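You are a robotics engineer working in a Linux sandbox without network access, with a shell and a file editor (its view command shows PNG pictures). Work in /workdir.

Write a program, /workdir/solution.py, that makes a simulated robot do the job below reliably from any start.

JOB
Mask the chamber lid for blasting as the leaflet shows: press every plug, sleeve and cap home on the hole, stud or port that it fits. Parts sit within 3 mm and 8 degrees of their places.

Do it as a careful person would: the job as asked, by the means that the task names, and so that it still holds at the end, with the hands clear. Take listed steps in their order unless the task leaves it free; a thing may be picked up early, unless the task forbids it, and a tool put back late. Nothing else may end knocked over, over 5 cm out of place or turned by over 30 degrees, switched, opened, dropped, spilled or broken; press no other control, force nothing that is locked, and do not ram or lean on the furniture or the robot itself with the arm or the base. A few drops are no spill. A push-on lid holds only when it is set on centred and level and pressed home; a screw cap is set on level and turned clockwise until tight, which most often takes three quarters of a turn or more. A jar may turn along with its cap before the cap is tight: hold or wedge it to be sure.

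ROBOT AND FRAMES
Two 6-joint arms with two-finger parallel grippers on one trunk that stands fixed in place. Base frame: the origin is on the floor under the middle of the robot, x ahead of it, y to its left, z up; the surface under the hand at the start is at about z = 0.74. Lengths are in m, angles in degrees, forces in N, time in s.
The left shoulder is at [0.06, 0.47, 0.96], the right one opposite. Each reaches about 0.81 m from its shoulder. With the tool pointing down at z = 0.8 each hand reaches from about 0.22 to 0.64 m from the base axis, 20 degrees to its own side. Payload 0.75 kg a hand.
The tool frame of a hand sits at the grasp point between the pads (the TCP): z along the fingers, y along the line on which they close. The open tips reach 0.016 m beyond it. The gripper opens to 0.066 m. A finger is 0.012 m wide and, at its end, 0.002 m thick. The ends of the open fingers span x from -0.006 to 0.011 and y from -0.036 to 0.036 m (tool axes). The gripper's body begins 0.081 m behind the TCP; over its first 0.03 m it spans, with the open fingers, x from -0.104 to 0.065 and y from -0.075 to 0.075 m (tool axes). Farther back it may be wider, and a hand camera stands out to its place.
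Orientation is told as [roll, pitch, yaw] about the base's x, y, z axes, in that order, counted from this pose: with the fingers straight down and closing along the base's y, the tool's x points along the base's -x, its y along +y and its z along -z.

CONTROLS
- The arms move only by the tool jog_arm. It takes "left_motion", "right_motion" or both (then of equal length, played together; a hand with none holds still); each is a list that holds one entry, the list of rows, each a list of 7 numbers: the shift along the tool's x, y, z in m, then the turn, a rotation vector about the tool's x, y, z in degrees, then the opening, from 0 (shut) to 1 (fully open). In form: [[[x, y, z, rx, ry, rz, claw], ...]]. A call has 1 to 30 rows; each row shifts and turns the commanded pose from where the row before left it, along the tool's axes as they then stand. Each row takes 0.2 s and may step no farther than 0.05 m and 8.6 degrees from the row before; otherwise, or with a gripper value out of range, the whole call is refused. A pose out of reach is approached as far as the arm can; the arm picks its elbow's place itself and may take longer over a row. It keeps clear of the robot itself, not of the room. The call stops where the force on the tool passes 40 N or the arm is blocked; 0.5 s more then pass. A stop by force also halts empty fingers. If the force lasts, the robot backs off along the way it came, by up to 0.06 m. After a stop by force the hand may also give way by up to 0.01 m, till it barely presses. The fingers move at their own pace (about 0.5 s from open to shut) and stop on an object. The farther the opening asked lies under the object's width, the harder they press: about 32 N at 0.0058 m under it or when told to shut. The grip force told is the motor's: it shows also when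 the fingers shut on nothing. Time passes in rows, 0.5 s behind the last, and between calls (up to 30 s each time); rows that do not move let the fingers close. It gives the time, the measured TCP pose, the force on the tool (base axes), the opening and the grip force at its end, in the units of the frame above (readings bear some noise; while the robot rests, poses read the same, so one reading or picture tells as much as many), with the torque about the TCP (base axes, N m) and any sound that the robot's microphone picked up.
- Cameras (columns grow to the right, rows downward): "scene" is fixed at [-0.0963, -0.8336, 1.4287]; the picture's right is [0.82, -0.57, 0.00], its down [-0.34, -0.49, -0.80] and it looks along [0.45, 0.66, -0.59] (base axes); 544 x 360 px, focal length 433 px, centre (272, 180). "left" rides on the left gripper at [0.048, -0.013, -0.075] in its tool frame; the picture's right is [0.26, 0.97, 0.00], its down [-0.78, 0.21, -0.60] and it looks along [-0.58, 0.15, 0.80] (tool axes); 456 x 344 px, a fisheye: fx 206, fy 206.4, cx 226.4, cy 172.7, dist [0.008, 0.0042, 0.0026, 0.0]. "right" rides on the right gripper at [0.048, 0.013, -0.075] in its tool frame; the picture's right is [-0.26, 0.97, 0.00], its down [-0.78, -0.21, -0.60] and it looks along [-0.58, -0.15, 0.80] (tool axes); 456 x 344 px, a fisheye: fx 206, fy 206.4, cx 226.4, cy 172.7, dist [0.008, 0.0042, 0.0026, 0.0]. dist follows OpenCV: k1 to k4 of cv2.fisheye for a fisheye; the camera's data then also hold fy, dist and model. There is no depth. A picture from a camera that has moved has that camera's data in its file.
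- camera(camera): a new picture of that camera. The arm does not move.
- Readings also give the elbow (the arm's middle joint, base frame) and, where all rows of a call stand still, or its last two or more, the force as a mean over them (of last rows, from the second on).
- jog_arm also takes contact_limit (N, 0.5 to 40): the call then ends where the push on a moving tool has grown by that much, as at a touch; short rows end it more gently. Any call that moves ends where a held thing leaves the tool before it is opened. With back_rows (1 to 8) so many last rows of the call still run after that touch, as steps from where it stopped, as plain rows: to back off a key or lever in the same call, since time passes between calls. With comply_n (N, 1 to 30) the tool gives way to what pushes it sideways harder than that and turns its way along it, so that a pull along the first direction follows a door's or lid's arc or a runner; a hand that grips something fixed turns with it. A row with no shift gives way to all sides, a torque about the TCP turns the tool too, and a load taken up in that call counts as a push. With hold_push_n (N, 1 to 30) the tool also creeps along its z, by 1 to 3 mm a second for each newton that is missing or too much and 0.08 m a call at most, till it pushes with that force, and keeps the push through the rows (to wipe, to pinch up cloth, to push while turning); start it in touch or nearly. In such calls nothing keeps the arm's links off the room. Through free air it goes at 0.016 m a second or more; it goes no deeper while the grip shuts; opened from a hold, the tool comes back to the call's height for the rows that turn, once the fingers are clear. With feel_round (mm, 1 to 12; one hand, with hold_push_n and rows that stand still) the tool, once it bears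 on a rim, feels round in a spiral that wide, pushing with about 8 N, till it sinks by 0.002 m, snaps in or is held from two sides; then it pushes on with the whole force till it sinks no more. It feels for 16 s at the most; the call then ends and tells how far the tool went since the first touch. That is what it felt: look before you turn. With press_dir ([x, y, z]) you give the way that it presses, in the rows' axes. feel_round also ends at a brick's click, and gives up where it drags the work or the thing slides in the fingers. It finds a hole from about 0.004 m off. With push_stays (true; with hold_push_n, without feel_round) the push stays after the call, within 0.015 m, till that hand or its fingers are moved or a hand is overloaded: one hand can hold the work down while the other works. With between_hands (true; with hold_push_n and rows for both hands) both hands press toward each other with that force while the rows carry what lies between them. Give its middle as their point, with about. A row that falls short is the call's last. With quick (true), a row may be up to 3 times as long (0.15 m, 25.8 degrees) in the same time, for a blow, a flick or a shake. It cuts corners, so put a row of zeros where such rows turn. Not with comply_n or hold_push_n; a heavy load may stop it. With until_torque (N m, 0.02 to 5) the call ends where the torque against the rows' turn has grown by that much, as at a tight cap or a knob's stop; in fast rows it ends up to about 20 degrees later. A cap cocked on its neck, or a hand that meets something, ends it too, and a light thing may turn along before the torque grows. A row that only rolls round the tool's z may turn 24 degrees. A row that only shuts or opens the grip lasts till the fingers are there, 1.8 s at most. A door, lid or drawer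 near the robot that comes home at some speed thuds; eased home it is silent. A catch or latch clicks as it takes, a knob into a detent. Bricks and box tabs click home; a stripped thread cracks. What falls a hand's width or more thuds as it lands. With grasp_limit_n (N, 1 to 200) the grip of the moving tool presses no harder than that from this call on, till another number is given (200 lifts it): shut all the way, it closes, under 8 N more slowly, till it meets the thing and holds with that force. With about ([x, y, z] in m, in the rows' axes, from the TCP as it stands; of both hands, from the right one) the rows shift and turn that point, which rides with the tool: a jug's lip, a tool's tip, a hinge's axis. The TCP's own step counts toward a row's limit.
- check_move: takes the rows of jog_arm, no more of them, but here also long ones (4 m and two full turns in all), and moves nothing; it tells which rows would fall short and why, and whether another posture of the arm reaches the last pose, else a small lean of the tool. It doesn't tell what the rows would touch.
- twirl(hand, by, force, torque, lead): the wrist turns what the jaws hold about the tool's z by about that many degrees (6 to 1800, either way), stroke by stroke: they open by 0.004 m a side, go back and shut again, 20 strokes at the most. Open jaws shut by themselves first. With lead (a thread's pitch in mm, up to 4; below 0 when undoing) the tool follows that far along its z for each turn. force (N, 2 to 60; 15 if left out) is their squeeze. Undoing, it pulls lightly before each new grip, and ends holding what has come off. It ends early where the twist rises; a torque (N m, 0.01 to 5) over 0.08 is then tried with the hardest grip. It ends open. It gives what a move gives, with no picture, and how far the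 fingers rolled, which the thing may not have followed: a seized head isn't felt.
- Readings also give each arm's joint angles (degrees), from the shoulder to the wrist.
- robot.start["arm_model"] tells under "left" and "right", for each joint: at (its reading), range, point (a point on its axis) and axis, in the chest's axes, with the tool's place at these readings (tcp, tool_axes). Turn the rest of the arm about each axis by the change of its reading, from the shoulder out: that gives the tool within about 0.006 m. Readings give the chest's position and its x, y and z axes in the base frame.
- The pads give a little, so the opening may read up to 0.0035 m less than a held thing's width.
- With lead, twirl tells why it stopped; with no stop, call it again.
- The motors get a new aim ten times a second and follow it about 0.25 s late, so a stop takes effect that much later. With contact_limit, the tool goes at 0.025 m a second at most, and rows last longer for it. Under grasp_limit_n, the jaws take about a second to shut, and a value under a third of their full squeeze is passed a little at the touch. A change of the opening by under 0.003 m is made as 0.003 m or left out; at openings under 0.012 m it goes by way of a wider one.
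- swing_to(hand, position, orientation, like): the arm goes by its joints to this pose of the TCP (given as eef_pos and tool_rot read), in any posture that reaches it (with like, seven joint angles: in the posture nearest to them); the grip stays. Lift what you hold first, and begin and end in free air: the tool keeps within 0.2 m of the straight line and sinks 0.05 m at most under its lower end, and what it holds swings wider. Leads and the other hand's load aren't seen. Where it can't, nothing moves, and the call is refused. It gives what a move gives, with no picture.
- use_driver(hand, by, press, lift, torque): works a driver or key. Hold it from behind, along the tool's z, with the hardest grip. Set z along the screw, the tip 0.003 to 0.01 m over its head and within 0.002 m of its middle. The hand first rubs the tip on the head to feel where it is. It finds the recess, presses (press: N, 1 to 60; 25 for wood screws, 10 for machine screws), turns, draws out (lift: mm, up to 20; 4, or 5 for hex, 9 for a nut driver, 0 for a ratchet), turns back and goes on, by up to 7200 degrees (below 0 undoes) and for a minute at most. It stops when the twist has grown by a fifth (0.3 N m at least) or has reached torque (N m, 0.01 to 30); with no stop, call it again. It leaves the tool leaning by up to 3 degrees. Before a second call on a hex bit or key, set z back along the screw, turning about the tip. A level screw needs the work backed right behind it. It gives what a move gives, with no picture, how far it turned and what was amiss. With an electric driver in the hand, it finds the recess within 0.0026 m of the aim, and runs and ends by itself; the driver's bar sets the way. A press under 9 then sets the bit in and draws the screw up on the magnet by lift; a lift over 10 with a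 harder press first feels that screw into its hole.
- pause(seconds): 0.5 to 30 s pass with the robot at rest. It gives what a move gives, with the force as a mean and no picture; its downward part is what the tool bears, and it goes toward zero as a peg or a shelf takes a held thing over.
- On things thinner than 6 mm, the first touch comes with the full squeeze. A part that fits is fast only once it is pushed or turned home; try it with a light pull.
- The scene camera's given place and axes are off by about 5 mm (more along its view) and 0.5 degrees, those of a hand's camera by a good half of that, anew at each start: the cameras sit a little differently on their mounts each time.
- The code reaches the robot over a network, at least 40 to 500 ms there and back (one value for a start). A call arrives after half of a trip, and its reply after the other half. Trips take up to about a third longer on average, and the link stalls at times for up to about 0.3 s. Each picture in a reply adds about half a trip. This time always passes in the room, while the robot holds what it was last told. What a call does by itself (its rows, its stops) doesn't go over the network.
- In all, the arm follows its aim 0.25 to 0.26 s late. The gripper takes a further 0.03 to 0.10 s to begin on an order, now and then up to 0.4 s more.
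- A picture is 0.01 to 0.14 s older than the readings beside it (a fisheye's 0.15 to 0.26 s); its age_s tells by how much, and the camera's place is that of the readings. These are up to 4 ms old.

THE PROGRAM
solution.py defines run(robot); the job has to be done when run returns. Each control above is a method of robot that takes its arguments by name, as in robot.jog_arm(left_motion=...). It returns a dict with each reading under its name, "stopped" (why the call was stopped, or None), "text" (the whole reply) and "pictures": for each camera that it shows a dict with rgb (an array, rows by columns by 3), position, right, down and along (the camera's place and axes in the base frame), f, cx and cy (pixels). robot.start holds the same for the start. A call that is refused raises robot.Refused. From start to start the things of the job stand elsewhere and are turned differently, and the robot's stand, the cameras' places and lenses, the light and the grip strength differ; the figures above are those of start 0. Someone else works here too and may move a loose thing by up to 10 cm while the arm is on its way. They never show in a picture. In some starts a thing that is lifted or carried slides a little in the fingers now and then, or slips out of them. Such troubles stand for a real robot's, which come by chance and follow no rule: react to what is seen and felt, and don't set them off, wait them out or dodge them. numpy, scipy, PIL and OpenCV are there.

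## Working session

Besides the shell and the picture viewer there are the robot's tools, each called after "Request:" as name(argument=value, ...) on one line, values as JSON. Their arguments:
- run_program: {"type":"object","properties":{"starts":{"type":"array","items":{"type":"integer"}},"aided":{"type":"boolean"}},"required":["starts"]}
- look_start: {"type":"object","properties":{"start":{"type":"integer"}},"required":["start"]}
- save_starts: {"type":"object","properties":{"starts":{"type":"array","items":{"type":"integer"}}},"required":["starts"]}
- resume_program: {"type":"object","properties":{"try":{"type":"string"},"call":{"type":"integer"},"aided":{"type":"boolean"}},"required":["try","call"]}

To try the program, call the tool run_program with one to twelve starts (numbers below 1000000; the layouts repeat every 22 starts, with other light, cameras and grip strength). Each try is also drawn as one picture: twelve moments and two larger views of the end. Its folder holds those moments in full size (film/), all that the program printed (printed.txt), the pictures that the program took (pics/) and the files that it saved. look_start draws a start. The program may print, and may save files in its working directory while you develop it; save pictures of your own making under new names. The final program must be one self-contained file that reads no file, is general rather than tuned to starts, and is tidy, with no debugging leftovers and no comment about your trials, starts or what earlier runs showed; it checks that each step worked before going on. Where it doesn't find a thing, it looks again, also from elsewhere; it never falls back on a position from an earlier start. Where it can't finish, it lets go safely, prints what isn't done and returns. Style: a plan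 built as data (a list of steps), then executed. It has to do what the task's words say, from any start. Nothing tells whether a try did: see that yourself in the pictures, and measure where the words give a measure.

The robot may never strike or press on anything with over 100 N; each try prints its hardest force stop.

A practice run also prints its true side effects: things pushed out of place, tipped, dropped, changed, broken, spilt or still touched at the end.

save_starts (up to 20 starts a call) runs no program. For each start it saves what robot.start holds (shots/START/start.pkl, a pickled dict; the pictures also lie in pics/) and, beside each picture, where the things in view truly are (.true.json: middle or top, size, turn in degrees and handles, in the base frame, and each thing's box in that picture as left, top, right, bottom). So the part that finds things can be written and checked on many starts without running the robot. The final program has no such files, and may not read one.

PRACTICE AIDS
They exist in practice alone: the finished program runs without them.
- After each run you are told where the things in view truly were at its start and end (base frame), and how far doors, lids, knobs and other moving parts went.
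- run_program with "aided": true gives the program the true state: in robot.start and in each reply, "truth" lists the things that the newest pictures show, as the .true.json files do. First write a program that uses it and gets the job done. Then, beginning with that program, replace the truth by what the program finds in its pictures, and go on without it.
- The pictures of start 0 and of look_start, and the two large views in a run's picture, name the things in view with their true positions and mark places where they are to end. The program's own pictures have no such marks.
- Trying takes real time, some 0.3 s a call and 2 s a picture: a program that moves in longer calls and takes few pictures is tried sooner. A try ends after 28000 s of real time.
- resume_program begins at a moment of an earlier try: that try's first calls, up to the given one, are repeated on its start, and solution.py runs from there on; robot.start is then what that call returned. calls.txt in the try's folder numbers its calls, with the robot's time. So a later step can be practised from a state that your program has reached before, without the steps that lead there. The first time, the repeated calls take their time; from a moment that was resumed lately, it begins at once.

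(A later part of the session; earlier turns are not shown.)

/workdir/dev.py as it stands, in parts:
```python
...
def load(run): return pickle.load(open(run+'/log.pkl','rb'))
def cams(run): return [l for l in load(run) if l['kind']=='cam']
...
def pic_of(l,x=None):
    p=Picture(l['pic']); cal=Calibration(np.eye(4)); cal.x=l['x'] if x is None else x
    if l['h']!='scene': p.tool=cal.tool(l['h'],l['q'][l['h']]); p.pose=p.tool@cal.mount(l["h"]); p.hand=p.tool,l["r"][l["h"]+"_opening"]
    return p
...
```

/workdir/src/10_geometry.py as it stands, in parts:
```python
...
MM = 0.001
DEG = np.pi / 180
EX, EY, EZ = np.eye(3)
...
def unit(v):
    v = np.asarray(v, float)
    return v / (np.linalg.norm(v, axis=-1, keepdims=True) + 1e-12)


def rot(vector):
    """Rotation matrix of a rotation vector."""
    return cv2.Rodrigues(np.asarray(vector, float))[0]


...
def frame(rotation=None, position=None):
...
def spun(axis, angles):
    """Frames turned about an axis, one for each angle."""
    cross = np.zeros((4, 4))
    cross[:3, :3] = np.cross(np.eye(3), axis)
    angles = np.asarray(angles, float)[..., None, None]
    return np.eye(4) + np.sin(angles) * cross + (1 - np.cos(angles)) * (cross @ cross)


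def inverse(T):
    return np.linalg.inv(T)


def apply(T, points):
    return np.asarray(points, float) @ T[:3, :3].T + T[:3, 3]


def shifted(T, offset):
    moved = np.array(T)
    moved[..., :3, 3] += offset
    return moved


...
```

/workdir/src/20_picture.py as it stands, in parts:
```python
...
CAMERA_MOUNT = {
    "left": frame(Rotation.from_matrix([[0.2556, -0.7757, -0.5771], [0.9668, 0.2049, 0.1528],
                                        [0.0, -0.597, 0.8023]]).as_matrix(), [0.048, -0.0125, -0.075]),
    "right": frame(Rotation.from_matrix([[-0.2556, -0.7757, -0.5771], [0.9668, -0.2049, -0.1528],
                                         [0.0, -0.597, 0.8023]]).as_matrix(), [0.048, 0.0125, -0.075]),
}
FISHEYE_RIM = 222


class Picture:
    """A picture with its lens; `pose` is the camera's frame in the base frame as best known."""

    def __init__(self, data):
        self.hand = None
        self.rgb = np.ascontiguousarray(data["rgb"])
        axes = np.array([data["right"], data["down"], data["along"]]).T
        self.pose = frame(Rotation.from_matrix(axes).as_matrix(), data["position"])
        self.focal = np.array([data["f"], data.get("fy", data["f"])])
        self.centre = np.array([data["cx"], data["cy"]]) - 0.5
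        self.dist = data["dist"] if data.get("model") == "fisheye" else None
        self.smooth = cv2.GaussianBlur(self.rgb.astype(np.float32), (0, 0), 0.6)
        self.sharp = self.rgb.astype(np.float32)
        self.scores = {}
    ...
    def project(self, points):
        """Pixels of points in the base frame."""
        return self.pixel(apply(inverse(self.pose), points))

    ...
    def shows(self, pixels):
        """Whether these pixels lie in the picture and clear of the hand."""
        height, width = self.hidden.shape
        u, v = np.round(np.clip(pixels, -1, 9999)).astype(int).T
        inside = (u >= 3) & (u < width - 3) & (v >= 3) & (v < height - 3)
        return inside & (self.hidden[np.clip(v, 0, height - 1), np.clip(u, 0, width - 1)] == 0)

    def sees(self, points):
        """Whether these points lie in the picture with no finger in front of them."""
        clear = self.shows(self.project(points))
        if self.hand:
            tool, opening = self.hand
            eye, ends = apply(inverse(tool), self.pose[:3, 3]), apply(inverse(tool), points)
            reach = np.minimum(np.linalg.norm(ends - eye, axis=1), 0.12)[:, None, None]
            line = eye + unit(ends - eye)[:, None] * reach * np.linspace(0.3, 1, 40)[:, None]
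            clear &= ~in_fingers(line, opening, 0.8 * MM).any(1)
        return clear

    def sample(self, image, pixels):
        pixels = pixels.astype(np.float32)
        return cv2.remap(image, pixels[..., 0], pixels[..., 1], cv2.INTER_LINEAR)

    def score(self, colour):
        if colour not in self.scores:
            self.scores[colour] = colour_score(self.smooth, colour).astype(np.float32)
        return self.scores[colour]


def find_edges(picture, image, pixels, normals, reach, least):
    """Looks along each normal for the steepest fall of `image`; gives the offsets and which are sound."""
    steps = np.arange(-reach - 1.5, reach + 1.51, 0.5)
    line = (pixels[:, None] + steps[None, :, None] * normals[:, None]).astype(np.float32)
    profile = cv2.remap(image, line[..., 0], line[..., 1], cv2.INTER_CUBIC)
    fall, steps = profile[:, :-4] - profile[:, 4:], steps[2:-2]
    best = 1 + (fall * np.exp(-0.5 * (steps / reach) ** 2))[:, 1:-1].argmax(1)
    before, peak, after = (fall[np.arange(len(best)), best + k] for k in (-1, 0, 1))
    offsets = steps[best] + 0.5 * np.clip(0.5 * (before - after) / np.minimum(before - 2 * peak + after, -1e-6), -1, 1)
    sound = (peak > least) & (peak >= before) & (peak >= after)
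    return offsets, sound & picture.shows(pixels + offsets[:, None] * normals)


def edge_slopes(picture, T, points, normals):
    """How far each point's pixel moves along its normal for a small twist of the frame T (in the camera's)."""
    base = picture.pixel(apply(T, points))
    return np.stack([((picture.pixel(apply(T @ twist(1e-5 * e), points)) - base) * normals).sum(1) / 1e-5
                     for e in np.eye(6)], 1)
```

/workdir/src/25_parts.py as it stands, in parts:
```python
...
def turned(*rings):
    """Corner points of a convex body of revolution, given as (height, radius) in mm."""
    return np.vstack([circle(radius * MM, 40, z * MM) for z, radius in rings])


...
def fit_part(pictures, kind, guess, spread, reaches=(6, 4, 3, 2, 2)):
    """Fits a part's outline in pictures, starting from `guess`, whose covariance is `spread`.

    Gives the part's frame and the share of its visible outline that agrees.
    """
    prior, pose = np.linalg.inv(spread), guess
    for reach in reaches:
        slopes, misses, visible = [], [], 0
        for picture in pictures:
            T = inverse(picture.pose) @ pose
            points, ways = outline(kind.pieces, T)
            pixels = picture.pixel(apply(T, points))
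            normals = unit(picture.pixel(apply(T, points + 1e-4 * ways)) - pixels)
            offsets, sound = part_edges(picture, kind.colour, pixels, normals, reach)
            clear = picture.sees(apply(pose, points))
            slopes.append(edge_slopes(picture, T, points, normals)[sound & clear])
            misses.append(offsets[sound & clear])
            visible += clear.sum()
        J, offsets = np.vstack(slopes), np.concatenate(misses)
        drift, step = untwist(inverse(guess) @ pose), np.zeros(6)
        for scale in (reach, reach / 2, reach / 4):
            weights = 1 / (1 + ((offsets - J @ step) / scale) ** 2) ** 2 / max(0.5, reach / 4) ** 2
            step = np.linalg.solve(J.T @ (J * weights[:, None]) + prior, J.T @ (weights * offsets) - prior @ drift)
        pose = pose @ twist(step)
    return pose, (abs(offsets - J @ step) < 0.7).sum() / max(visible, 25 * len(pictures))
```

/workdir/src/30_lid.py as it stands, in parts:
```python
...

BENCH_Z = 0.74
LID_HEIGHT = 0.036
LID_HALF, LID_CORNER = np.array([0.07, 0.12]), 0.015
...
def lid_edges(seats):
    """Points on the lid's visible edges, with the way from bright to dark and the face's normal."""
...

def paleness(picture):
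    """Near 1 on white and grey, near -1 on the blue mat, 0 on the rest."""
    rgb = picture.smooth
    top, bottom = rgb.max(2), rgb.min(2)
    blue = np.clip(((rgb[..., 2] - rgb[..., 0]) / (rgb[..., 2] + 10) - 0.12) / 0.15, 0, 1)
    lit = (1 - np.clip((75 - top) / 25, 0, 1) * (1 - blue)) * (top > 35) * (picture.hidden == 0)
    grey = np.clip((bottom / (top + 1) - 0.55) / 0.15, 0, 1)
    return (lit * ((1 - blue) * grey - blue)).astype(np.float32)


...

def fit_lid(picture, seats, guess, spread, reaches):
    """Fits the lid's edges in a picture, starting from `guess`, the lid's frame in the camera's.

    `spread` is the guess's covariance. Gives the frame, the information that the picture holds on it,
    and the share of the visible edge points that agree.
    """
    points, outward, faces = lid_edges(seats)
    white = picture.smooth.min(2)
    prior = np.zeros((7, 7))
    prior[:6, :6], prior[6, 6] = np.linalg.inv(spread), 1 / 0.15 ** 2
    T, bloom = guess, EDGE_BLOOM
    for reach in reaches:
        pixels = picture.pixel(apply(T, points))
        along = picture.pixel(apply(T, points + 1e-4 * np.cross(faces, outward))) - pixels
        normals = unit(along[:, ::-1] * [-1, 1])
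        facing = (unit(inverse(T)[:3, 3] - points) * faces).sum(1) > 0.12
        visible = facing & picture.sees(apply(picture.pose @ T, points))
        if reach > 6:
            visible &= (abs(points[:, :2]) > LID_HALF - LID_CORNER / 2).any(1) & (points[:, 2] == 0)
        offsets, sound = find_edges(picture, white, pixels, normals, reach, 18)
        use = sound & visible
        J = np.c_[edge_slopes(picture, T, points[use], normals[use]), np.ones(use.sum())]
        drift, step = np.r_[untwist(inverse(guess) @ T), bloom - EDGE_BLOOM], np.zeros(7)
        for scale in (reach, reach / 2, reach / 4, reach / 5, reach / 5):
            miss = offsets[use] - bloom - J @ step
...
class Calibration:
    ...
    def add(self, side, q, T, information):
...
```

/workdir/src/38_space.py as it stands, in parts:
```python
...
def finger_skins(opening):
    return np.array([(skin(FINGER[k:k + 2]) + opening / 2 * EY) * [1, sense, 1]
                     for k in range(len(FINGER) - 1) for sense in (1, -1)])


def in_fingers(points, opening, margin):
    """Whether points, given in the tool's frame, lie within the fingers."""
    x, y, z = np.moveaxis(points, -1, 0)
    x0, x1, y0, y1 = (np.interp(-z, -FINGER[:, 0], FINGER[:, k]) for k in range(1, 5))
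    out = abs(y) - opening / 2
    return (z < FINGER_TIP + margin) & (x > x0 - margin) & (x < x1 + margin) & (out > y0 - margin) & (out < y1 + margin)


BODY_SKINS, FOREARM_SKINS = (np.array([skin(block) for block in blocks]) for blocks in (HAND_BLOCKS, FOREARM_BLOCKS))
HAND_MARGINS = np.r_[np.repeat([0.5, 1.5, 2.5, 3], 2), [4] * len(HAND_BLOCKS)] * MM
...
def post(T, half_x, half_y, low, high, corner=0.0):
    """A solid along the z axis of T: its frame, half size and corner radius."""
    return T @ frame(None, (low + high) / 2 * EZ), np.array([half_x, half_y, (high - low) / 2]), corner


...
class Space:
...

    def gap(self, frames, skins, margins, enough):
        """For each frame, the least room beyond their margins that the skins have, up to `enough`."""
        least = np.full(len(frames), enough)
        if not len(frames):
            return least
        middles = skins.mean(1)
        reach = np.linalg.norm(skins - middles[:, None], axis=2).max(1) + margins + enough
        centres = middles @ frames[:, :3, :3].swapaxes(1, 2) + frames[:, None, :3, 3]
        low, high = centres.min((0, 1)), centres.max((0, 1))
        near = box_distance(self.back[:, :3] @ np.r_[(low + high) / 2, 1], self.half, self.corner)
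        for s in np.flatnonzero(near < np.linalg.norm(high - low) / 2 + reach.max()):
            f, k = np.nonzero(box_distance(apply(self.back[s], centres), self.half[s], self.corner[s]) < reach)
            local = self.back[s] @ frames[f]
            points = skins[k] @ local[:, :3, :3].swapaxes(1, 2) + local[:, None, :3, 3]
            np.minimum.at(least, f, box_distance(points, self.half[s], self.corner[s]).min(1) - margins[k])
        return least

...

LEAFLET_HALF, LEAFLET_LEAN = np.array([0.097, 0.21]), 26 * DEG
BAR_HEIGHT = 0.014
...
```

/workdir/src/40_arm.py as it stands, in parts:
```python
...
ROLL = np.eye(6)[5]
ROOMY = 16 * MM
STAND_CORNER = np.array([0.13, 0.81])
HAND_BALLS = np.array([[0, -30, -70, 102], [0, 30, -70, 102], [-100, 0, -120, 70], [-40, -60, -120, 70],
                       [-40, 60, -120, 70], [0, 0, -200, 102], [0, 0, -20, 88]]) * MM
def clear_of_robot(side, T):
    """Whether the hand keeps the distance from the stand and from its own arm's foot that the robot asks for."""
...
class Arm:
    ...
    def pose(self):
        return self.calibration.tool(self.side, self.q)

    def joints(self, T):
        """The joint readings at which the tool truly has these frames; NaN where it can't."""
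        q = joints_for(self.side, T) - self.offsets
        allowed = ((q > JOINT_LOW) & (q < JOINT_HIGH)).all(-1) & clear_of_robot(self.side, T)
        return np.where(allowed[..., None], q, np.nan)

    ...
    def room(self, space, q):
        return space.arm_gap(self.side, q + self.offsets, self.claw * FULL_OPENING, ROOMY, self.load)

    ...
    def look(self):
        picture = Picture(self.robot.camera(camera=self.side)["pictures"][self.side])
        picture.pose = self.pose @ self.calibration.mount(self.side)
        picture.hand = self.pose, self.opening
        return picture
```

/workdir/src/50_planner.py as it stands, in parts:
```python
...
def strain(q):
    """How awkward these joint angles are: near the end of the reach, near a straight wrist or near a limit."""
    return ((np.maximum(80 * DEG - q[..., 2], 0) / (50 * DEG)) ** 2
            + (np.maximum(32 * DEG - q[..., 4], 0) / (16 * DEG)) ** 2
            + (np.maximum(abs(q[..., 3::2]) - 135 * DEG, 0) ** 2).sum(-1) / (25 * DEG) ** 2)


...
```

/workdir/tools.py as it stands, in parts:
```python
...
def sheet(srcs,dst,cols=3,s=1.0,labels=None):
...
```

Request:
run_program(starts=[14], aided=true)

```text
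start 14: the program ran to its end; ended at 611 s after 288 calls; force stops 0; side effects: none; picture: runs/019_start14/film.png
truly, at the start (base frame, m): small masking plug middle [0.535, 0.287, 0.747], turned 132.0 degrees; small masking plug middle [0.496, 0.356, 0.747], turned 71.0 degrees; small masking plug middle [0.272, 0.107, 0.747], turned 155.0 degrees; small masking plug middle [0.417, 0.427, 0.747], turned 110.0 degrees; large masking plug middle [0.423, -0.268, 0.749], turned -120.0 degrees; large masking plug middle [0.506, -0.405, 0.749], turned -110.0 degrees; large masking plug middle [0.345, -0.132, 0.749], turned -119.0 degrees; stud sleeve middle [0.479, 0.206, 0.747], turned 103.0 degrees; stud sleeve middle [0.274, 0.296, 0.747], turned -97.0 degrees; slot plug middle [0.27, -0.325, 0.749], turned 63.0 degrees; wide port cap middle [0.319, 0.039, 0.747], turned -40.0 degrees; wide port cap middle [0.55, 0.025, 0.747], turned -131.0 degrees; narrow port cap middle [0.609, 0.121, 0.747], turned 65.0 degrees; narrow port cap middle [0.286, -0.077, 0.747], turned -52.0 degrees; leaflet middle [0.664, -0.251, 0.873], turned -88.0 degrees
truly, at the end (base frame, m): small masking plug middle [0.499, 0.114, 0.78], turned 83.0 degrees; small masking plug middle [0.272, 0.107, 0.747], turned 155.0 degrees; large masking plug middle [0.423, -0.268, 0.749], turned -120.0 degrees; large masking plug middle [0.506, -0.405, 0.749], turned -110.0 degrees; large masking plug middle [0.415, -0.178, 0.749], turned 50.0 degrees; stud sleeve middle [0.465, -0.041, 0.783], turned 48.0 degrees; stud sleeve middle [0.459, 0.042, 0.783], turned -139.0 degrees; slot plug middle [0.437, 0.01, 0.792], turned 89.0 degrees; wide port cap middle [0.483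, 0.046, 0.806], turned 30.0 degrees; wide port cap middle [0.55, 0.025, 0.747], turned -131.0 degrees; narrow port cap middle [0.609, 0.121, 0.747], turned 65.0 degrees; narrow port cap middle [0.286, -0.077, 0.747], turned -52.0 degrees; pole rod middle [0.475, 0.737, 0.782], turned -90.0 degrees
ip [ 7.2 -5.2 22. ] tilt 2.1 F [-1.2 -0.4  1. ] 0.0128 []
  held 0.14 dpos [1.18 0.1  0.25] dturn [ 0.1 -0.7 -0.2] y 0.27
   opened tip [ 8.3 -5.3 23.4] tilt 2.5 F [ 1.2 -1.5 -0.5] 0.0237 []
 final 0.08 [ 6.8 -1.5  0.  -0.2 -0.8  0.2]
slot plug 5.090311171015028 1
 go True
 fit 0.99 [ 2.1 -1.   1.3]
 fit 0.95 [-0.5  0.3 -0.5]
 settle True 0 [-0.7 -0.3  0.2]
 open 0.0248 0.0258 33.1 []
  held 0.97 dpos [-0.41  0.12 -1.27] dturn [-0.1 -1.1  0.1] y 0.12
 open 0.0248
 goal cost [1.37229283] go True
  held 0.85 dpos [-0.3  -0.12  1.  ] dturn [ 0.1 -1.1 -0.1] y -0.0
  held 0.7 dpos [-0.22 -0.19  0.8 ] dturn [ 0.2 -2.  -0.5] y -0.07
   settled True 2 tip [ 0.4  0.2 11.2] tilt 0.1 F [ 0.8  1.9 -0.3] 0.0248 []
   in tip [-0.2  1.1  8.2] tilt 0.6 F [-1.8 -1.8  4. ] 0.0248 []
   home tip [-0.1  1.1  7.5] tilt 0.7 F [-6.  -6.8  7.9] 0.0248 []
   F8 tip [-0.3  0.8  6.7] tilt 0.8 F [ 0.  -1.3  6.5] 0.0248 []
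   F12 tip [-0.3  0.8  6.6] tilt 0.8 F [-0.6  0.2 11. ] 0.0248 []
   F16 tip [-0.3  0.5  6.1] tilt 0.8 F [ 2.9  1.8 13.8] 0.0248 []
   F20 tip [-0.2  0.2  2.8] tilt 0.8 F [ 1.7  2.9 16.7] 0.0248 []
   F24 tip [-0.5  0.1  0.5] tilt 0.6 F [ 1.4 -0.4 21.2] 0.0248 ['heard: snap']
   relaxed tip [-0.5  0.1  0.5] tilt 0.5 F [-1.2 -1.3  0.3] 0.0248 []
  held 0.46 dpos [-0.1  -0.09  0.49] dturn [ 0.3 -0.7 -0.5] y 0.04
   opened tip [-0.6  0.1  0.3] tilt 0.6 F [-1.4 -1.  -0.5] 0.0357 []
 final 0.61 [ 0.2  0.7 -0.9  0.1 -0.1  0.6]
wide cap 2.580793974769551 1
 go True
 fit 0.99 [ 3.8 -1.2  1. ]
 fit 1.0 [-0.2  0.  -0.2]
 settle True 1 [ 0.6 -0.9 -0.1]
 open 0.0458 0.047 33.3 []
  held 0.98 dpos [ 0.33  0.44 -0.09] dturn [ 0.7 -0.  -0.2] y 0.44
 open 0.0458
 goal cost [0.25595067] go True
  held 0.88 dpos [-0.02  0.07 -0.02] dturn [-0.2  0.3  0.1] y 0.51
  held 0.78 dpos [-0.11  0.09  0.28] dturn [ 0.  -1.3 -0. ] y 0.53
   settled True 6 tip [-0.4  0.4  8.2] tilt 0.4 F [ 3.3 -3.1 -1.3] 0.0458 []
   in tip [-0.7  0.2  5.7] tilt 0.2 F [-2.7  2.1  2.7] 0.0458 []
   home tip [-0.3 -0.   1.6] tilt 0.1 F [-4.4  4.9  1.1] 0.0458 []
   F8 tip [-0.4  0.1  1.5] tilt 0.2 F [-2.1  0.1  7.6] 0.0458 []
   F12 tip [-0.4  0.2  1.3] tilt 0.3 F [ 0.4  1.2 12. ] 0.0458 []
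   F16 tip [-0.1  0.1 -0.1] tilt 0.2 F [-0.2  0.3 14.7] 0.0458 ['heard: snap']
   relaxed tip [-0.  -0.1 -0.3] tilt 0.4 F [ 3.  -1.8  3.5] 0.0458 []
  held 0.96 dpos [-0.44 -0.09  0.19] dturn [-0.1 -1.8 -0. ] y 0.35
   opened tip [ 0.6  0.  -0. ] tilt 0.3 F [ 1.  -0.2  0. ] 0.0567 []
 final 0.78 [-1.8 -2.5  0.1  0.5 -0.4 -0.5]
```

```bash
cd /workdir && head -128 runs/019_start14/printed.txt | grep -v "relaxed\| go True\|^ open 0.0...$\|goal cost" | cut -c1-100; cat > t8.py <<'E'
from dev import *
L=cams('runs/019_start14')
c=lambda l:l['pic']['rgb'][40:220,130:330,::-1].copy()
I=[i for i,l in enumerate(L) if l['tag'] in('blue','green','white')]
sheet([c(L[i]) for i in I],'tmp/a.png',11,.7,I)
E
python t8.py
```

```text
left [ 0.33 -0.04 -0.08 -1.23 -1.26  0.35] [-0.21 -0.14 -0.07 -1.66 -1.21  1.24]
right [-0.77 -0.1  -0.03  1.16  0.07  4.3 ] [-0.12 -0.11  0.02  0.83 -1.16  0.38]
lid [-0.0028  0.449   0.0081  0.7761]
large plug 4.496314651338912 1
 fit 0.0 [0. 0. 0.]
 fit 0.0 [0. 0. 0.]
 settle True 1 [ 0.6 -0.8 -0.4]
 open 0.0 0.016 25.4 []
  held 0.0 dpos [-0.  0.  0.] dturn [ 0. -0. -0.] y 0.0
 open 0.0
  held 0.02 dpos [ 0.3  -0.05  0.02] dturn [ 0.2  1.  -0.3] y -0.05
  held 0.02 dpos [ 0.3  -0.01  0.11] dturn [ 0.1  0.7 -0.1] y -0.01
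   settled True 4 tip [-0.2 -0.6 11.7] tilt 0.5 F [ 0.2  0.7 -2.7] 0.0 []
   in tip [-0.1 -0.5  4.4] tilt 0.2 F [-2.1 -1.1  1.2] 0.0 []
   home tip [ 0.9 -0.7  0.3] tilt 0.2 F [-0.7 -2.6  1.7] 0.0 []
   F8 tip [-1.2 -2.7 -6.1] tilt 0.7 F [-0.8 -1.7  3.9] 0.0 []
   F12 tip [-1.2 -2.6 -6.1] tilt 0.6 F [ 2.   1.2 10.1] 0.0 []
   F16 tip [-1.2 -2.5 -6.1] tilt 0.7 F [ 0.6  1.6 15.7] 0.0 []
   F20 tip [-1.1 -2.5 -6.2] tilt 0.8 F [-0.3  0.7 19.2] 0.0 []
   F24 tip [-1.1 -2.6 -6.3] tilt 0.8 F [ 1.2  2.1 23.6] 0.0 []
   F28 tip [-1.1 -2.5 -6.3] tilt 0.9 F [ 0.  -0.5 24.9] 0.0 []
   F31 tip [-1.2 -2.5 -6.3] tilt 1.1 F [ 0.7  0.3 30.6] 0.0 []
   F34 tip [-1.1 -2.6 -6.3] tilt 1.1 F [ 0.5  0.4 32.8] 0.0 []
  held 0.06 dpos [1.52 0.12 0.55] dturn [-0.5  2.1  0.7] y 0.12
   opened tip [-2.   0.8 -4.3] tilt 1.0 F [1.7 4.6 0.5] 0.0256 []
 final 0.03 [ 0.9  1.3 -0.  -0.  -0.2  0.8]
small plug 4.444174046920414 1
 fit 0.22 [ 3.8 -2.4  0.1]
 fit 0.14 [ 0.   0.1 -0. ]
 settle True 4 [ 0.  -1.3  0.4]
 open 0.0107 0.012 33.3 []
  held 0.05 dpos [ 1.56  0.58 -0.6 ] dturn [-1.2  4.5  1.7] y 0.58
  held 0.09 dpos [ 0.39  0.14 -0.32] dturn [-0.1 -0.2  0.2] y 0.72
  held 0.07 dpos [ 0.02 -0.06  0.07] dturn [ 0.5 -1.  -0.8] y 0.52
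   settled True 3 tip [ 0.3 -0.4 12.5] tilt 0.2 F [ 0.3 -1.1 -1.4] 0.0105 []
   in tip [ 0.7 -0.5  5.8] tilt 0.1 F [-1.5  0.8  0.9] 0.0105 []
   home tip [ 0.5 -0.5  1.5] tilt 0.2 F [-4.6  2.8  4.1] 0.0105 []
   F8 tip [ 0.4 -0.7  1.5] tilt 0.4 F [ 0.4 -1.1  7.5] 0.0105 []
   F12 tip [ 0.4 -0.5  1.4] tilt 0.6 F [ 1.1 -0.7 10.9] 0.0105 []
   F16 tip [ 0.5 -0.6  1.4] tilt 0.4 F [-0.1  0.9 16.6] 0.0105 []
   F20 tip [ 0.6 -0.6  1.3] tilt 0.7 F [ 0.8 -1.3 17.4] 0.0105 []
   F24 tip [ 0.6 -0.7  1. ] tilt 0.8 F [ 2.1 -1.6 22.9] 0.0107 []
   F28 tip [ 0.6 -0.6  1. ] tilt 1.0 F [ 0.1 -0.5 27.5] 0.0107 []
   F31 tip [ 0.6 -0.5  0.8] tilt 1.3 F [ 0.8 -0.5 29.8] 0.0107 []
   F34 tip [ 0.7 -0.5  0.7] tilt 1.4 F [-0.3 -0.2 34.6] 0.0107 []
  held 0.15 dpos [-0.14  0.12 -0.56] dturn [ 0.1  0.2 -0.2] y 0.7
   opened tip [ 1.1 -0.7  0.7] tilt 1.4 F [ 1.6  0.1 -1.3] 0.0218 []
 final 0.28 [-8.8 -4.4  0.1 -0.8  0.3  2. ]
small plug 4.20058546852162 1
 fit 0.94 [ 4.4 -1.2  0.1]
 fit 0.93 [-0.1  0.1  0.9]
 settle True 2 [ 0.3 -0.4 -0.1]
 open 0.0105 0.012 33.5 []
  held 1.0 dpos [0.04 0.22 0.15] dturn [-0.1  1.8  0.2] y 0.22
  held 0.92 dpos [-0.48  0.07  1.12] dturn [-0.3 -2.3  0.6] y 0.29
  held 0.97 dpos [-0.84  0.35  1.66] dturn [-0.2 -3.5  0.3] y 0.56
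   settled True 0 tip [ 0.2  0.1 13.2] tilt 0.4 F [-3.6  1.4  1.7] 0.0105 []
   in tip [ 0.9 -0.   8. ] tilt 0.3 F [-4.6  2.1  4. ] 0.0105 []
   home tip [ 0.2 -0.1  5.1] tilt 0.4 F [-7.   5.5  7.6] 0.0105 []
   F8 tip [ 0.1 -0.4  4.5] tilt 0.4 F [-1.7  2.8  8.2] 0.0105 []
   F12 tip [-0.  -0.3  3.6] tilt 0.3 F [-1.5 -1.  10.9] 0.0105 []
   F16 tip [-0.  -0.5  0.3] tilt 0.8 F [ 4.1 -3.1 11. ] 0.0105 ['heard: snap']
  held 0.43 dpos [-0.37  0.4   0.35] dturn [ 0.  -2.1 -0. ] y 0.62
   opened tip [ 0.4 -1.2  0.5] tilt 0.5 F [ 0.4 -0.2 -0.8] 0.0225 []
 final 0.75 [ 3.1 -1.2 -0.2  0.1 -0.6  0.1]
sleeve 3.8473176121643657 1
 fit 1.0 [ 5.4 -1.3 -0.4]
 fit 0.97 [ 0.1  0.  -0.7]
 settle True 0 [-0.5  0.4  0.7]
 open 0.0128 0.014199999999999999 33.2 []
  held 0.9 dpos [-0.9   0.72  1.63] dturn [-0.5  1.9  0.7] y 0.72
  held 0.26 dpos [-0.59 -0.07 -0.17] dturn [-0.2  0.4  0.3] y 0.64
  held 0.18 dpos [-0.54 -0.02 -0.14] dturn [-0.1 -0.8  0.2] y 0.7
   settled True 4 tip [-0.5  0.  23.8] tilt 0.0 F [-0.8  0.4  0.7] 0.0126 []
   in tip [ 0.7 -0.8 21.6] tilt 0.6 F [-3.6  4.4  8.1] 0.0126 []
   home tip [ 6.3 -6.4 20.9] tilt 2.6 F [-3.1  5.6 15.7] 0.0128 []
   F8 tip [ 6.5 -6.4 20.9] tilt 2.4 F [-3.6  2.1 10.2] 0.0128 []
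   F12 tip [ 6.7 -6.3 20.9] tilt 2.5 F [-1.5 -0.2 15.2] 0.0128 []
   F16 tip [ 6.7 -6.2 20.9] tilt 2.4 F [ 1.4 -1.6 13. ] 0.0128 []
   F20 tip [ 6.6 -6.1 21.1] tilt 2.3 F [ 1.2  1.7 19.1] 0.0128 []
   F24 tip [ 6.6 -5.9 21.1] tilt 2.2 F [ 2.  -2.9 22.5] 0.0128 []
   F28 tip [ 6.6 -6.  21. ] tilt 2.3 F [ 0.4 -0.8 26.2] 0.0128 []
   F31 tip [ 6.7 -6.  21. ] tilt 2.2 F [ 0.1 -0.9 27.9] 0.0128 []
   F34 tip [ 6.5 -5.9 20.5] tilt 2.0 F [ 0.8 -1.6 32.8] 0.0128 []
  held 0.24 dpos [-0.43 -0.34  0.22] dturn [ 1.1 -1.7 -1.7] y 0.38
   opened tip [ 6.2 -6.3 20.3] tilt 2.1 F [ 0.5 -3.1 -1.6] 0.0237 []
 final 0.13 [ 0.1  1.7 -0.   0.   0.1  6.4]
sleeve 3.8516202320882025 1
 fit 0.97 [ 3.3 -2.1  0.1]
 fit 0.99 [ 0.1 -0.5 -0.5]
 settle True 2 [-0.  -0.5  0.3]
 open 0.0128 0.014199999999999999 32.8 []
  held 0.87 dpos [ 0.03  0.17 -0.85] dturn [ 0. -0. -0.] y 0.17
  held 0.15 dpos [-0.11 -0.23  0.2 ] dturn [ 0.1 -0.1 -0.1] y -0.06
  held 0.13 dpos [-0.12 -0.21  0.19] dturn [ 0.3 -0.3 -0.4] y -0.05
   settled True 3 tip [-0.3 -0.2 23.8] tilt 0.7 F [ 1.2 -1.  -1.2] 0.0126 []
   in tip [ 1.1 -1.1 22.8] tilt 0.6 F [-2.6  4.   3.6] 0.0126 []
   home tip [ 6.9 -5.  22.3] tilt 2.2 F [-2.7  3.4 13. ] 0.0128 []
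   F8 tip [ 7.  -5.  22.3] tilt 2.2 F [-0.9  3.3  8.1] 0.0128 []
   F12 tip [ 7.1 -5.  22.3] tilt 2.2 F [-2.9  2.3 14.5] 0.0128 []
   F16 tip [ 7.3 -4.9 22.3] tilt 2.5 F [ 0.2 -0.7 14.6] 0.0128 []
   F20 tip [ 7.2 -4.7 22.4] tilt 2.3 F [ 2.1 -1.9 19.1] 0.0128 []
   F24 tip [ 7.2 -4.6 22.4] tilt 2.4 F [ 0.6 -2.1 23.5] 0.0128 []
   F28 tip [ 7.3 -4.6 22.3] tilt 2.2 F [ 0.5  2.3 27.4] 0.0128 []
   F31 tip [ 7.4 -4.8 22.2] tilt 2.1 F [-1.5  0.7 27.3] 0.0128 []
   F34 tip [ 7.4 -4.6 22.3] tilt 2.1 F [ 1.  -2.  30.8] 0.0128 []
  held 0.14 dpos [1.18 0.1  0.25] dturn [ 0.1 -0.7 -0.2] y 0.27
   opened tip [ 8.3 -5.3 23.4] tilt 2.5 F [ 1.2 -1.5 -0.5] 0.0237 []
 final 0.08 [ 6.8 -1.5  0.  -0.2 -0.8  0.2]
```

View /workdir/tmp/a.png

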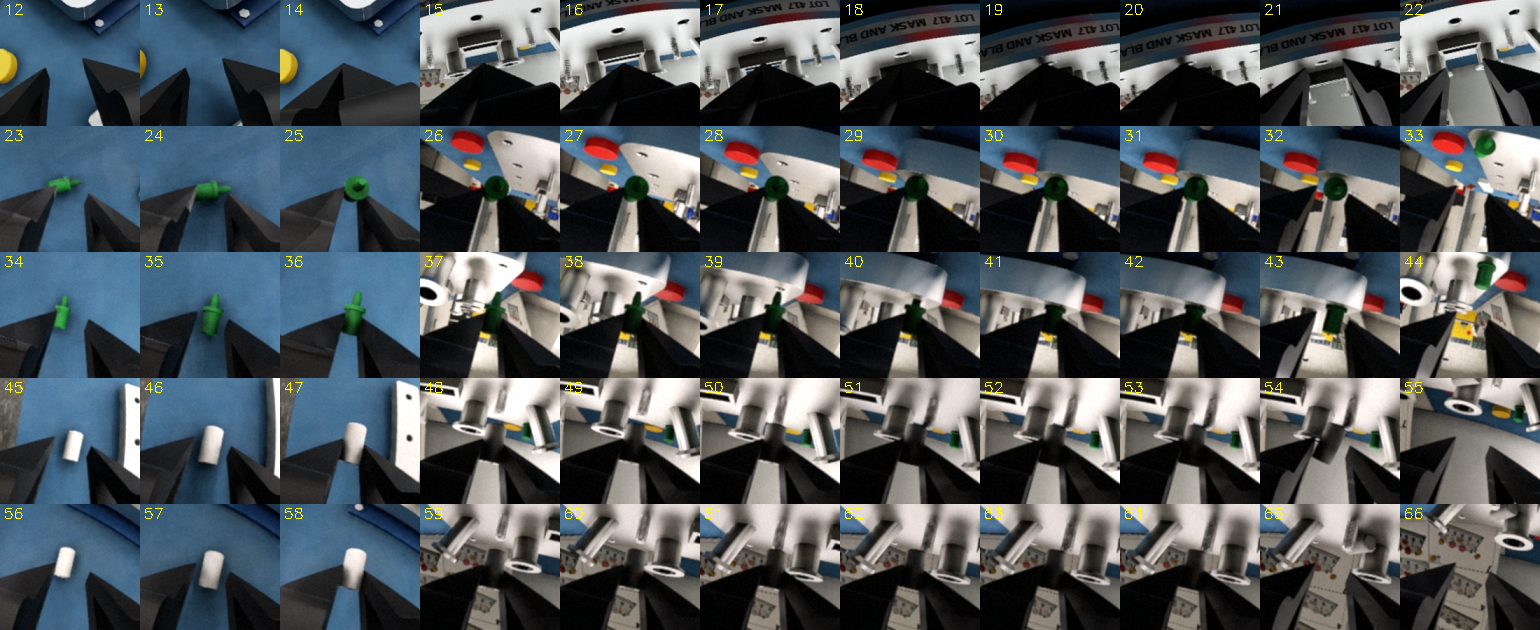

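```bash
cd /workdir
python - <<'E'
from dev import *
ims=[]
for s in (1,4,7,11,13,16):
    ims.append(cv2.imread(f'shots/{s}/pics/000_scene.png'))
sheet(ims,'tmp/a.png',3,.9,[1,4,7,11,13,16])
for s in range(22):
    T=[t for c in ('scene','left','right') for t in json.load(open(f'shots/{s}/pics/000_{c}.true.json'))['things'] if t['name']=='leaflet']
    print(s,T[0]['centre'][:2] if T else None,T[0]['yaw'] if T else '',T[0]['size'] if T and s<3 else '',end='; ')
E
```

```text
0 [0.64, -0.417] -91.0 [0.42, 0.193, 0.265]; 1 [0.754, -0.335] -86.0 [0.42, 0.193, 0.265]; 2 None  ; 3 None  ; 4 None  ; 5 [0.714, -0.425] -90.0 ; 6 None  ; 7 None  ; 8 [0.667, -0.253] -90.0 ; 9 [0.617, -0.278] -96.0 ; 10 None  ; 11 None  ; 12 [0.664, -0.425] -90.0 ; 13 [0.61, -0.206] -90.0 ; 14 [0.664, -0.251] -88.0 ; 15 [0.648, -0.283] -90.0 ; 16 [0.703, -0.542] -91.0 ; 17 [0.66, -0.334] -90.0 ; 18 None  ; 19 [0.694, -0.277] -89.0 ; 20 None  ; 21 [0.668, -0.393] -90.0 ; 
```

View /workdir/tmp/a.png

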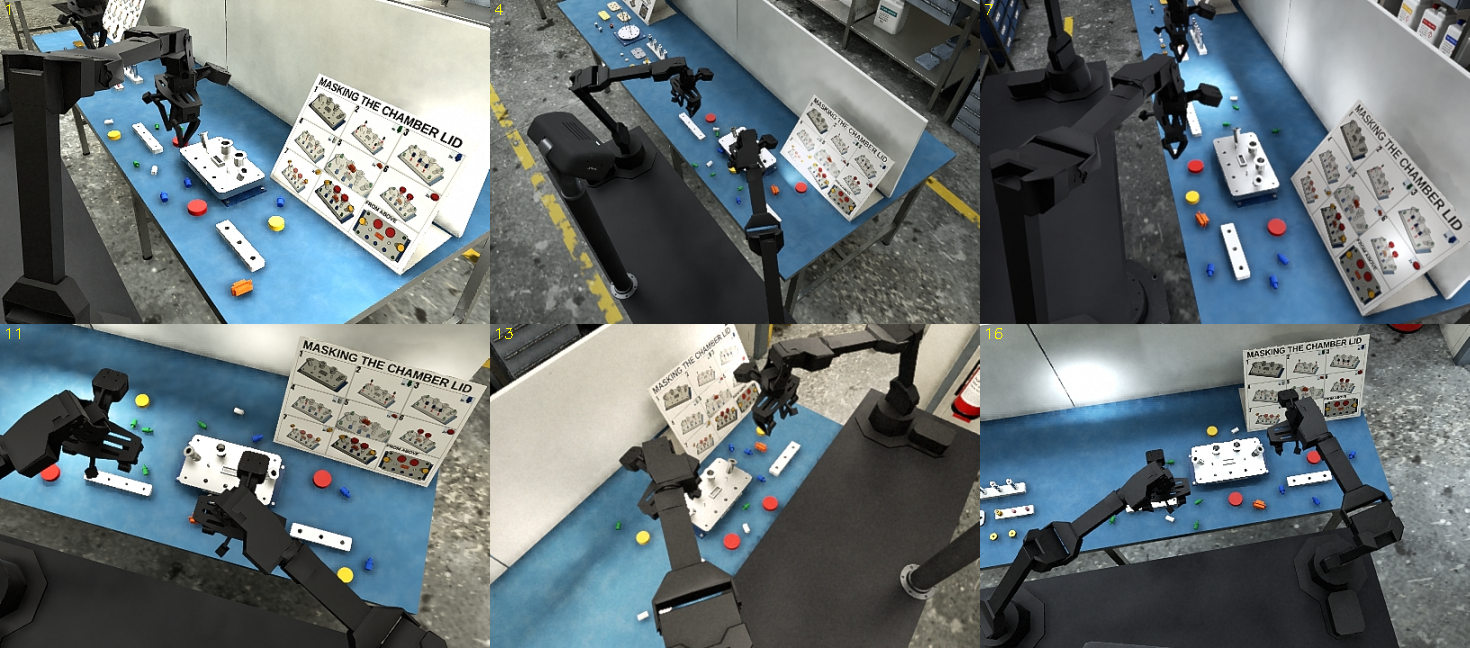

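```bash
cd /workdir && python - <<'E'
p='/workdir/src/20_picture.py'; s=open(p).read()
s=s.replace('''    """A picture with its lens; `pose` is the camera's frame in the base frame as best known."""

    def __init__(self, data):
        self.hand = None
''','''    """A picture with its lens. `pose` is the camera's frame as best known, `doubt` how far it may be turned."""

    def __init__(self, data, doubt=0.5 * DEG):
        self.doubt = doubt
''')
a=s.index('    def sees(self'); b=s.index('    def sample(self')
s=s[:a]+'''    def hide(self, bodies):
        """Marks what lies behind these convex bodies as hidden."""
        for points in bodies:
            hull = cv2.convexHull(np.round(self.project(points)).astype(np.int32))
            cv2.fillConvexPoly(self.hidden, hull, 1)
            cv2.polylines(self.hidden, [hull], True, 1, 2)

    def range_to(self, points):
        return np.linalg.norm(points - self.pose[:3, 3], axis=-1)

'''+s[b:]
s=s.replace('''        u, v = np.round(np.clip(pixels, -1, 9999)).astype(int).T
''','''        u, v = np.moveaxis(np.round(np.clip(pixels, -1, 9999)).astype(int), -1, 0)
''')
s=s.replace('''        return self.scores[colour]

''','''        return self.scores[colour]

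    @functools.cached_property
    def paleness(self):
        """Near 1 on white and grey, near -1 on the blue mat; and where that can be told."""
        rgb = self.smooth
        top, bottom = rgb.max(2), rgb.min(2)
        blue = np.clip(((rgb[..., 2] - rgb[..., 0]) / (rgb[..., 2] + 10) - 0.12) / 0.15, 0, 1)
        lit = (1 - np.clip((85 - top) / 25, 0, 1) * (1 - blue)) * (top > 35)
        grey = np.clip((bottom / (top + 1) - 0.55) / 0.15, 0, 1)
        return ((1 - blue) * grey - blue).astype(np.float32), lit.astype(np.float32)


def mosaic(pictures, grid):
    """The paleness at these points, from the pictures that show them best; 0 where none does."""
    total, weights = 0, 0.15 / 0.04 ** 2
    for picture in pictures:
        pixels = picture.project(grid)
        pale, lit = (picture.sample(image, pixels) for image in picture.paleness)
        weight = lit * picture.shows(pixels) / (0.002 + picture.range_to(grid) * picture.doubt) ** 2
        total, weights = total + weight * pale, weights + weight
    return (total / weights).astype(np.float32)


def spot(pictures, marks, middle, half, turns, cell=0.004):
    """Searches part of the bench for a pale thing; gives its frame on the bench and a score of up to 2.

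    `marks` are rows (x, y, height, weight) in the thing's frame: pale where the weight is positive, else mat.
    """
    reach = int(np.hypot(*marks[:, :2].T).max() / cell) + 2
    axes = [m + cell * np.arange(-int(h / cell) - reach, int(h / cell) + reach + 1) for m, h in zip(middle, half)]
    grid = np.stack([*np.meshgrid(*axes, indexing="ij"), np.full((len(axes[0]), len(axes[1])), BENCH_Z)], -1)
    views = {height: mosaic(pictures, grid + height * EZ) for height in np.unique(marks[:, 2])}
    found = []
    for turn in turns:
        cells = np.round(apply(spun(EZ, turn), marks[:, :3])[:, :2] / cell).astype(int) + reach
        score = 0
        for height, view in views.items():
            kernel, level = np.zeros((2 * reach + 1, 2 * reach + 1), np.float32), marks[:, 2] == height
            np.add.at(kernel, tuple(cells[level].T), marks[level, 3])
            score = score + cv2.matchTemplate(view, kernel, cv2.TM_CCORR)
        at = np.array(np.unravel_index(score.argmax(), score.shape))
        found.append((frame(rot(turn * EZ), grid[tuple(at + reach)]), float(score.max())))
    return max(found, key=lambda item: item[1])


def plate_marks(half, height, border):
    """Marks for a pale plate of this half size with mat all round it."""
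    axes = [np.arange(-h - border, h + border, 0.002) + 0.001 for h in half]
    flat = np.stack(np.meshgrid(*axes), -1).reshape(-1, 2)
    gap = (abs(flat) - half).max(1)
    plate, round_it = gap < 0, gap > 0.003
    return np.c_[flat, np.full(len(flat), height), plate / plate.sum() - round_it / round_it.sum()]

''',1)
s=s.replace('''FISHEYE_RIM = 222
''','''FISHEYE_RIM = 222
BENCH_Z = 0.74
''')
open(p,'w').write(s)
p='/workdir/src/25_parts.py'; s=open(p).read()
s=s.replace("clear = picture.sees(apply(pose, points))","clear = picture.shows(pixels)")
open(p,'w').write(s)
p='/workdir/src/30_lid.py'; s=open(p).read()
s=s.replace("BENCH_Z = 0.74\n","")
a=s.index('def paleness'); b=s.index('def fit_lid'); s=s[:a]+s[b:]
s=s.replace('''def fit_lid(picture, seats, guess, spread, reaches):''','''def fit_lid(picture, edges, guess, spread, reaches):''').replace("    points, outward, faces = lid_edges(seats)\n    white","    points, outward, faces = edges\n    white")
s=s.replace("facing & picture.sees(apply(picture.pose @ T, points))","facing & picture.shows(pixels)")
open(p,'w').write(s)
p='/workdir/src/38_space.py'; s=open(p).read()
a=s.index('def in_fingers'); b=s.index('BODY_SKINS, FOREARM_SKINS ='); s=s[:a]+s[b:]
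s=s.replace('''    def gap(self, frames''','''    def blocks(self, eyes, points, margin=0.0):
        """Whether the solids, taken as boxes grown by the margin, cut the lines from the eyes to the points."""
        start, end = (np.einsum("sij,...j->...si", self.back[:, :3, :3], p) + self.back[:, :3, 3] for p in (eyes, points))
        first, second = ((sense * (self.half + margin) - start) / (end - start + 1e-12) for sense in (1, -1))
        enter, leave = np.minimum(first, second).max(-1), np.maximum(first, second).min(-1)
        return ((enter < leave) & (enter < 1) & (leave > 0)).any(-1)

    def gap(self, frames''')
a=s.index('LEAFLET_HALF, LEAFLET_LEAN'); s=s[:a]+'''LEAFLET_HALF, LEAFLET_LEAN = 0.21, 26 * DEG
BAR_HEIGHT = 0.014
BARS_HALF = (np.array([0.015, 0.091]), np.array([0.017, 0.0755]))
BENCH = post(np.eye(4), 2, 2, 0, BENCH_Z)


def leaflet_marks():
    """Marks along the foot and the lower sides of the leaning card, whose frame lies in the middle of its foot."""
    along = np.linspace(-LEAFLET_HALF + 0.01, LEAFLET_HALF - 0.01, 40)
    rows = [(x, y, height, weight / 160) for y in along
            for x, height, weight in ((-0.006, 0, -1), (-0.014, 0, -1), (0.006, 0.012, 1), (0.015, 0.03, 1))]
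    rows += [(height * np.tan(LEAFLET_LEAN), sense * (LEAFLET_HALF + out), height, -np.sign(out) / 32)
             for height in (0.012, 0.03, 0.06, 0.1) for sense in (1, -1) for out in (-0.014, -0.006, 0.006, 0.014)]
    return np.array(rows)


def leaflet_solid(foot):
    """The card and the room behind it."""
    return post(foot @ spun(EY, LEAFLET_LEAN) @ frame(None, 0.09 * EX), 0.095, LEAFLET_HALF + 0.008, 0, 0.305)
'''
open(p,'w').write(s)
p='/workdir/src/40_arm.py'; s=open(p).read()
s=s.replace('''        picture.hand = self.pose, self.opening
        return picture
''','''        picture.hide(apply(self.pose, finger_skins(self.opening)))
        return picture

    def viewpoints(self, space, target, distance, tilts=(8, 22, 36, 50)):
        """Joint readings from which the camera sees a point, the ways from it to the camera, and their drawbacks."""
        azimuth, tilt, roll = (a.ravel() * DEG for a in np.meshgrid(np.arange(0, 360, 20), tilts, np.arange(0, 360, 30)))
        cameras = shifted(spun(EZ, azimuth) @ spun(EY, tilt) @ frame(rot(np.pi * EX), distance * EZ)
                          @ spun(EZ, roll) @ spun(EX, -GAZE), target)
        tools = cameras @ inverse(CAMERA_MOUNT[self.side])
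        q, eyes = self.joints(tools), cameras[:, :3, 3]
        good = np.flatnonzero(np.isfinite(q[:, 0]) & ~space.blocks(eyes, target + 0.06 * (eyes - target)))
        good = good[self.room(space, q[good]) > 0.8 * ROOMY]
        return q[good], unit(eyes[good] - target), strain(q[good]) + (1 + tools[good, 2, 2]) ** 2 * 4
''')
s=s.replace("ROOMY = 16 * MM\n","ROOMY = 16 * MM\nGAZE = 16 * DEG\n")
open(p,'w').write(s)
p='/workdir/dev.py'; s=open(p).read()
s=s.replace('p.hand=p.tool,l["r"][l["h"]+"_opening"]','p.hide(apply(p.tool,finger_skins(l["r"][l["h"]+"_opening"])))')
open(p,'w').write(s)
E
cat > t8.py <<'E'
from dev import *
ims=[]; out={}
for s in range(26):
    st=pickle.load(open(f'shots/{s}/start.pkl','rb')); P=[Picture(d,(.5 if c=='scene' else 4)*DEG) for c,d in st['pictures'].items()]; t=time.time()
    W,sc=spot(P,plate_marks(LID_HALF,LID_HEIGHT,.028),(.5,0),(.25,.5),np.arange(-24,25,2)*DEG)
    F,sf=spot(P,leaflet_marks(),W[:2,3]+(.15,0),(.15,.55),np.arange(-24,25,2)*DEG)
    T=[t for c in ('scene','left','right') for t in json.load(open(f'shots/{s}/pics/000_{c}.true.json'))['things'] if t['name']=='leaflet']
    print(s,W[:2,3].round(3),round(sc,2),'|',F[:2,3].round(3),round(np.arctan2(F[1,0],F[0,0])/DEG),round(sf,2),(((T[0]['centre'][:2]-F[:2,3])*1000).round(),T[0]['yaw']+90) if T else '')
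print(time.time()-t)
L=cams('runs/019_start14')
for i in (1,8,36): p=pic_of(L[i]); im=p.rgb[...,::-1].copy(); im[...,2]=np.maximum(im[...,2],p.hidden*90); ims.append(im)
sheet(ims,'tmp/a.png',3)
E
python t8.py
```

```text
0 [ 0.436 -0.128] 1.47 | [ 0.53  -0.412] 0 1.65 (array([110.,  -5.]), -1.0)
1 [ 0.536 -0.044] 1.61 | [ 0.646 -0.352] 4 1.56 (array([108.,  17.]), 4.0)
2 [ 0.428 -0.048] 1.7 | [ 0.55  -0.348] 2 1.53 
3 [ 0.44  -0.188] 1.27 | [ 0.558 -0.396] -4 1.13 
4 [0.504 0.244] 1.19 | [ 0.626 -0.044] 0 1.58 
5 [ 0.488 -0.156] 1.75 | [ 0.61 -0.44] 0 1.72 (array([104.,  15.]), 0.0)
6 [ 0.5  -0.04] 1.48 | [ 0.622 -0.348] 2 1.77 
7 [0.544 0.02 ] 1.82 | [ 0.666 -0.272] 2 1.68 
8 [ 0.484 -0.04 ] 1.33 | [ 0.562 -0.252] -2 1.51 (array([105.,  -1.]), 0.0)
9 [0.44 0.02] 1.24 | [ 0.522 -0.276] -4 1.58 (array([95., -2.]), -6.0)
10 [ 0.484 -0.048] 1.7 | [ 0.61 -0.34] 2 1.86 
11 [0.496 0.064] 1.51 | [ 0.602 -0.228] -4 1.64 
12 [ 0.444 -0.144] 1.78 | [ 0.562 -0.432] 0 1.59 (array([102.,   7.]), 0.0)
13 [0.396 0.068] 1.33 | [ 0.514 -0.18 ] 2 1.05 (array([ 96., -26.]), 0.0)
14 [0.444 0.016] 1.51 | [ 0.562 -0.26 ] 4 1.37 (array([102.,   9.]), 2.0)
15 [0.44  0.024] 1.74 | [ 0.542 -0.288] 2 1.46 (array([106.,   5.]), 0.0)
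16 [ 0.496 -0.236] 1.73 | [ 0.61  -0.532] -2 1.17 (array([ 93., -10.]), -1.0)
17 [ 0.416 -0.072] 1.36 | [ 0.526 -0.3  ] -2 1.18 (array([134., -34.]), 0.0)
18 [ 0.496 -0.048] 1.7 | [ 0.622 -0.34 ] 2 1.68 
19 [0.484 0.012] 1.52 | [ 0.59  -0.272] 0 1.61 (array([104.,  -5.]), 1.0)
20 [0.544 0.02 ] 1.45 | [ 0.682 -0.22 ] 4 0.9 
21 [ 0.448 -0.136] 1.72 | [ 0.566 -0.404] 0 1.58 (array([102.,  11.]), 0.0)
22 [ 0.452 -0.144] 1.31 | [ 0.554 -0.424] 0 1.79 
23 [ 0.556 -0.044] 1.66 | [ 0.666 -0.348] 4 1.6 
24 [ 0.444 -0.052] 1.7 | [ 0.57  -0.348] 2 1.65 
25 [ 0.432 -0.18 ] 1.3 | [ 0.538 -0.388] -2 1.14 (array([115., -23.]), 0.0)
0.3774983882904053
```

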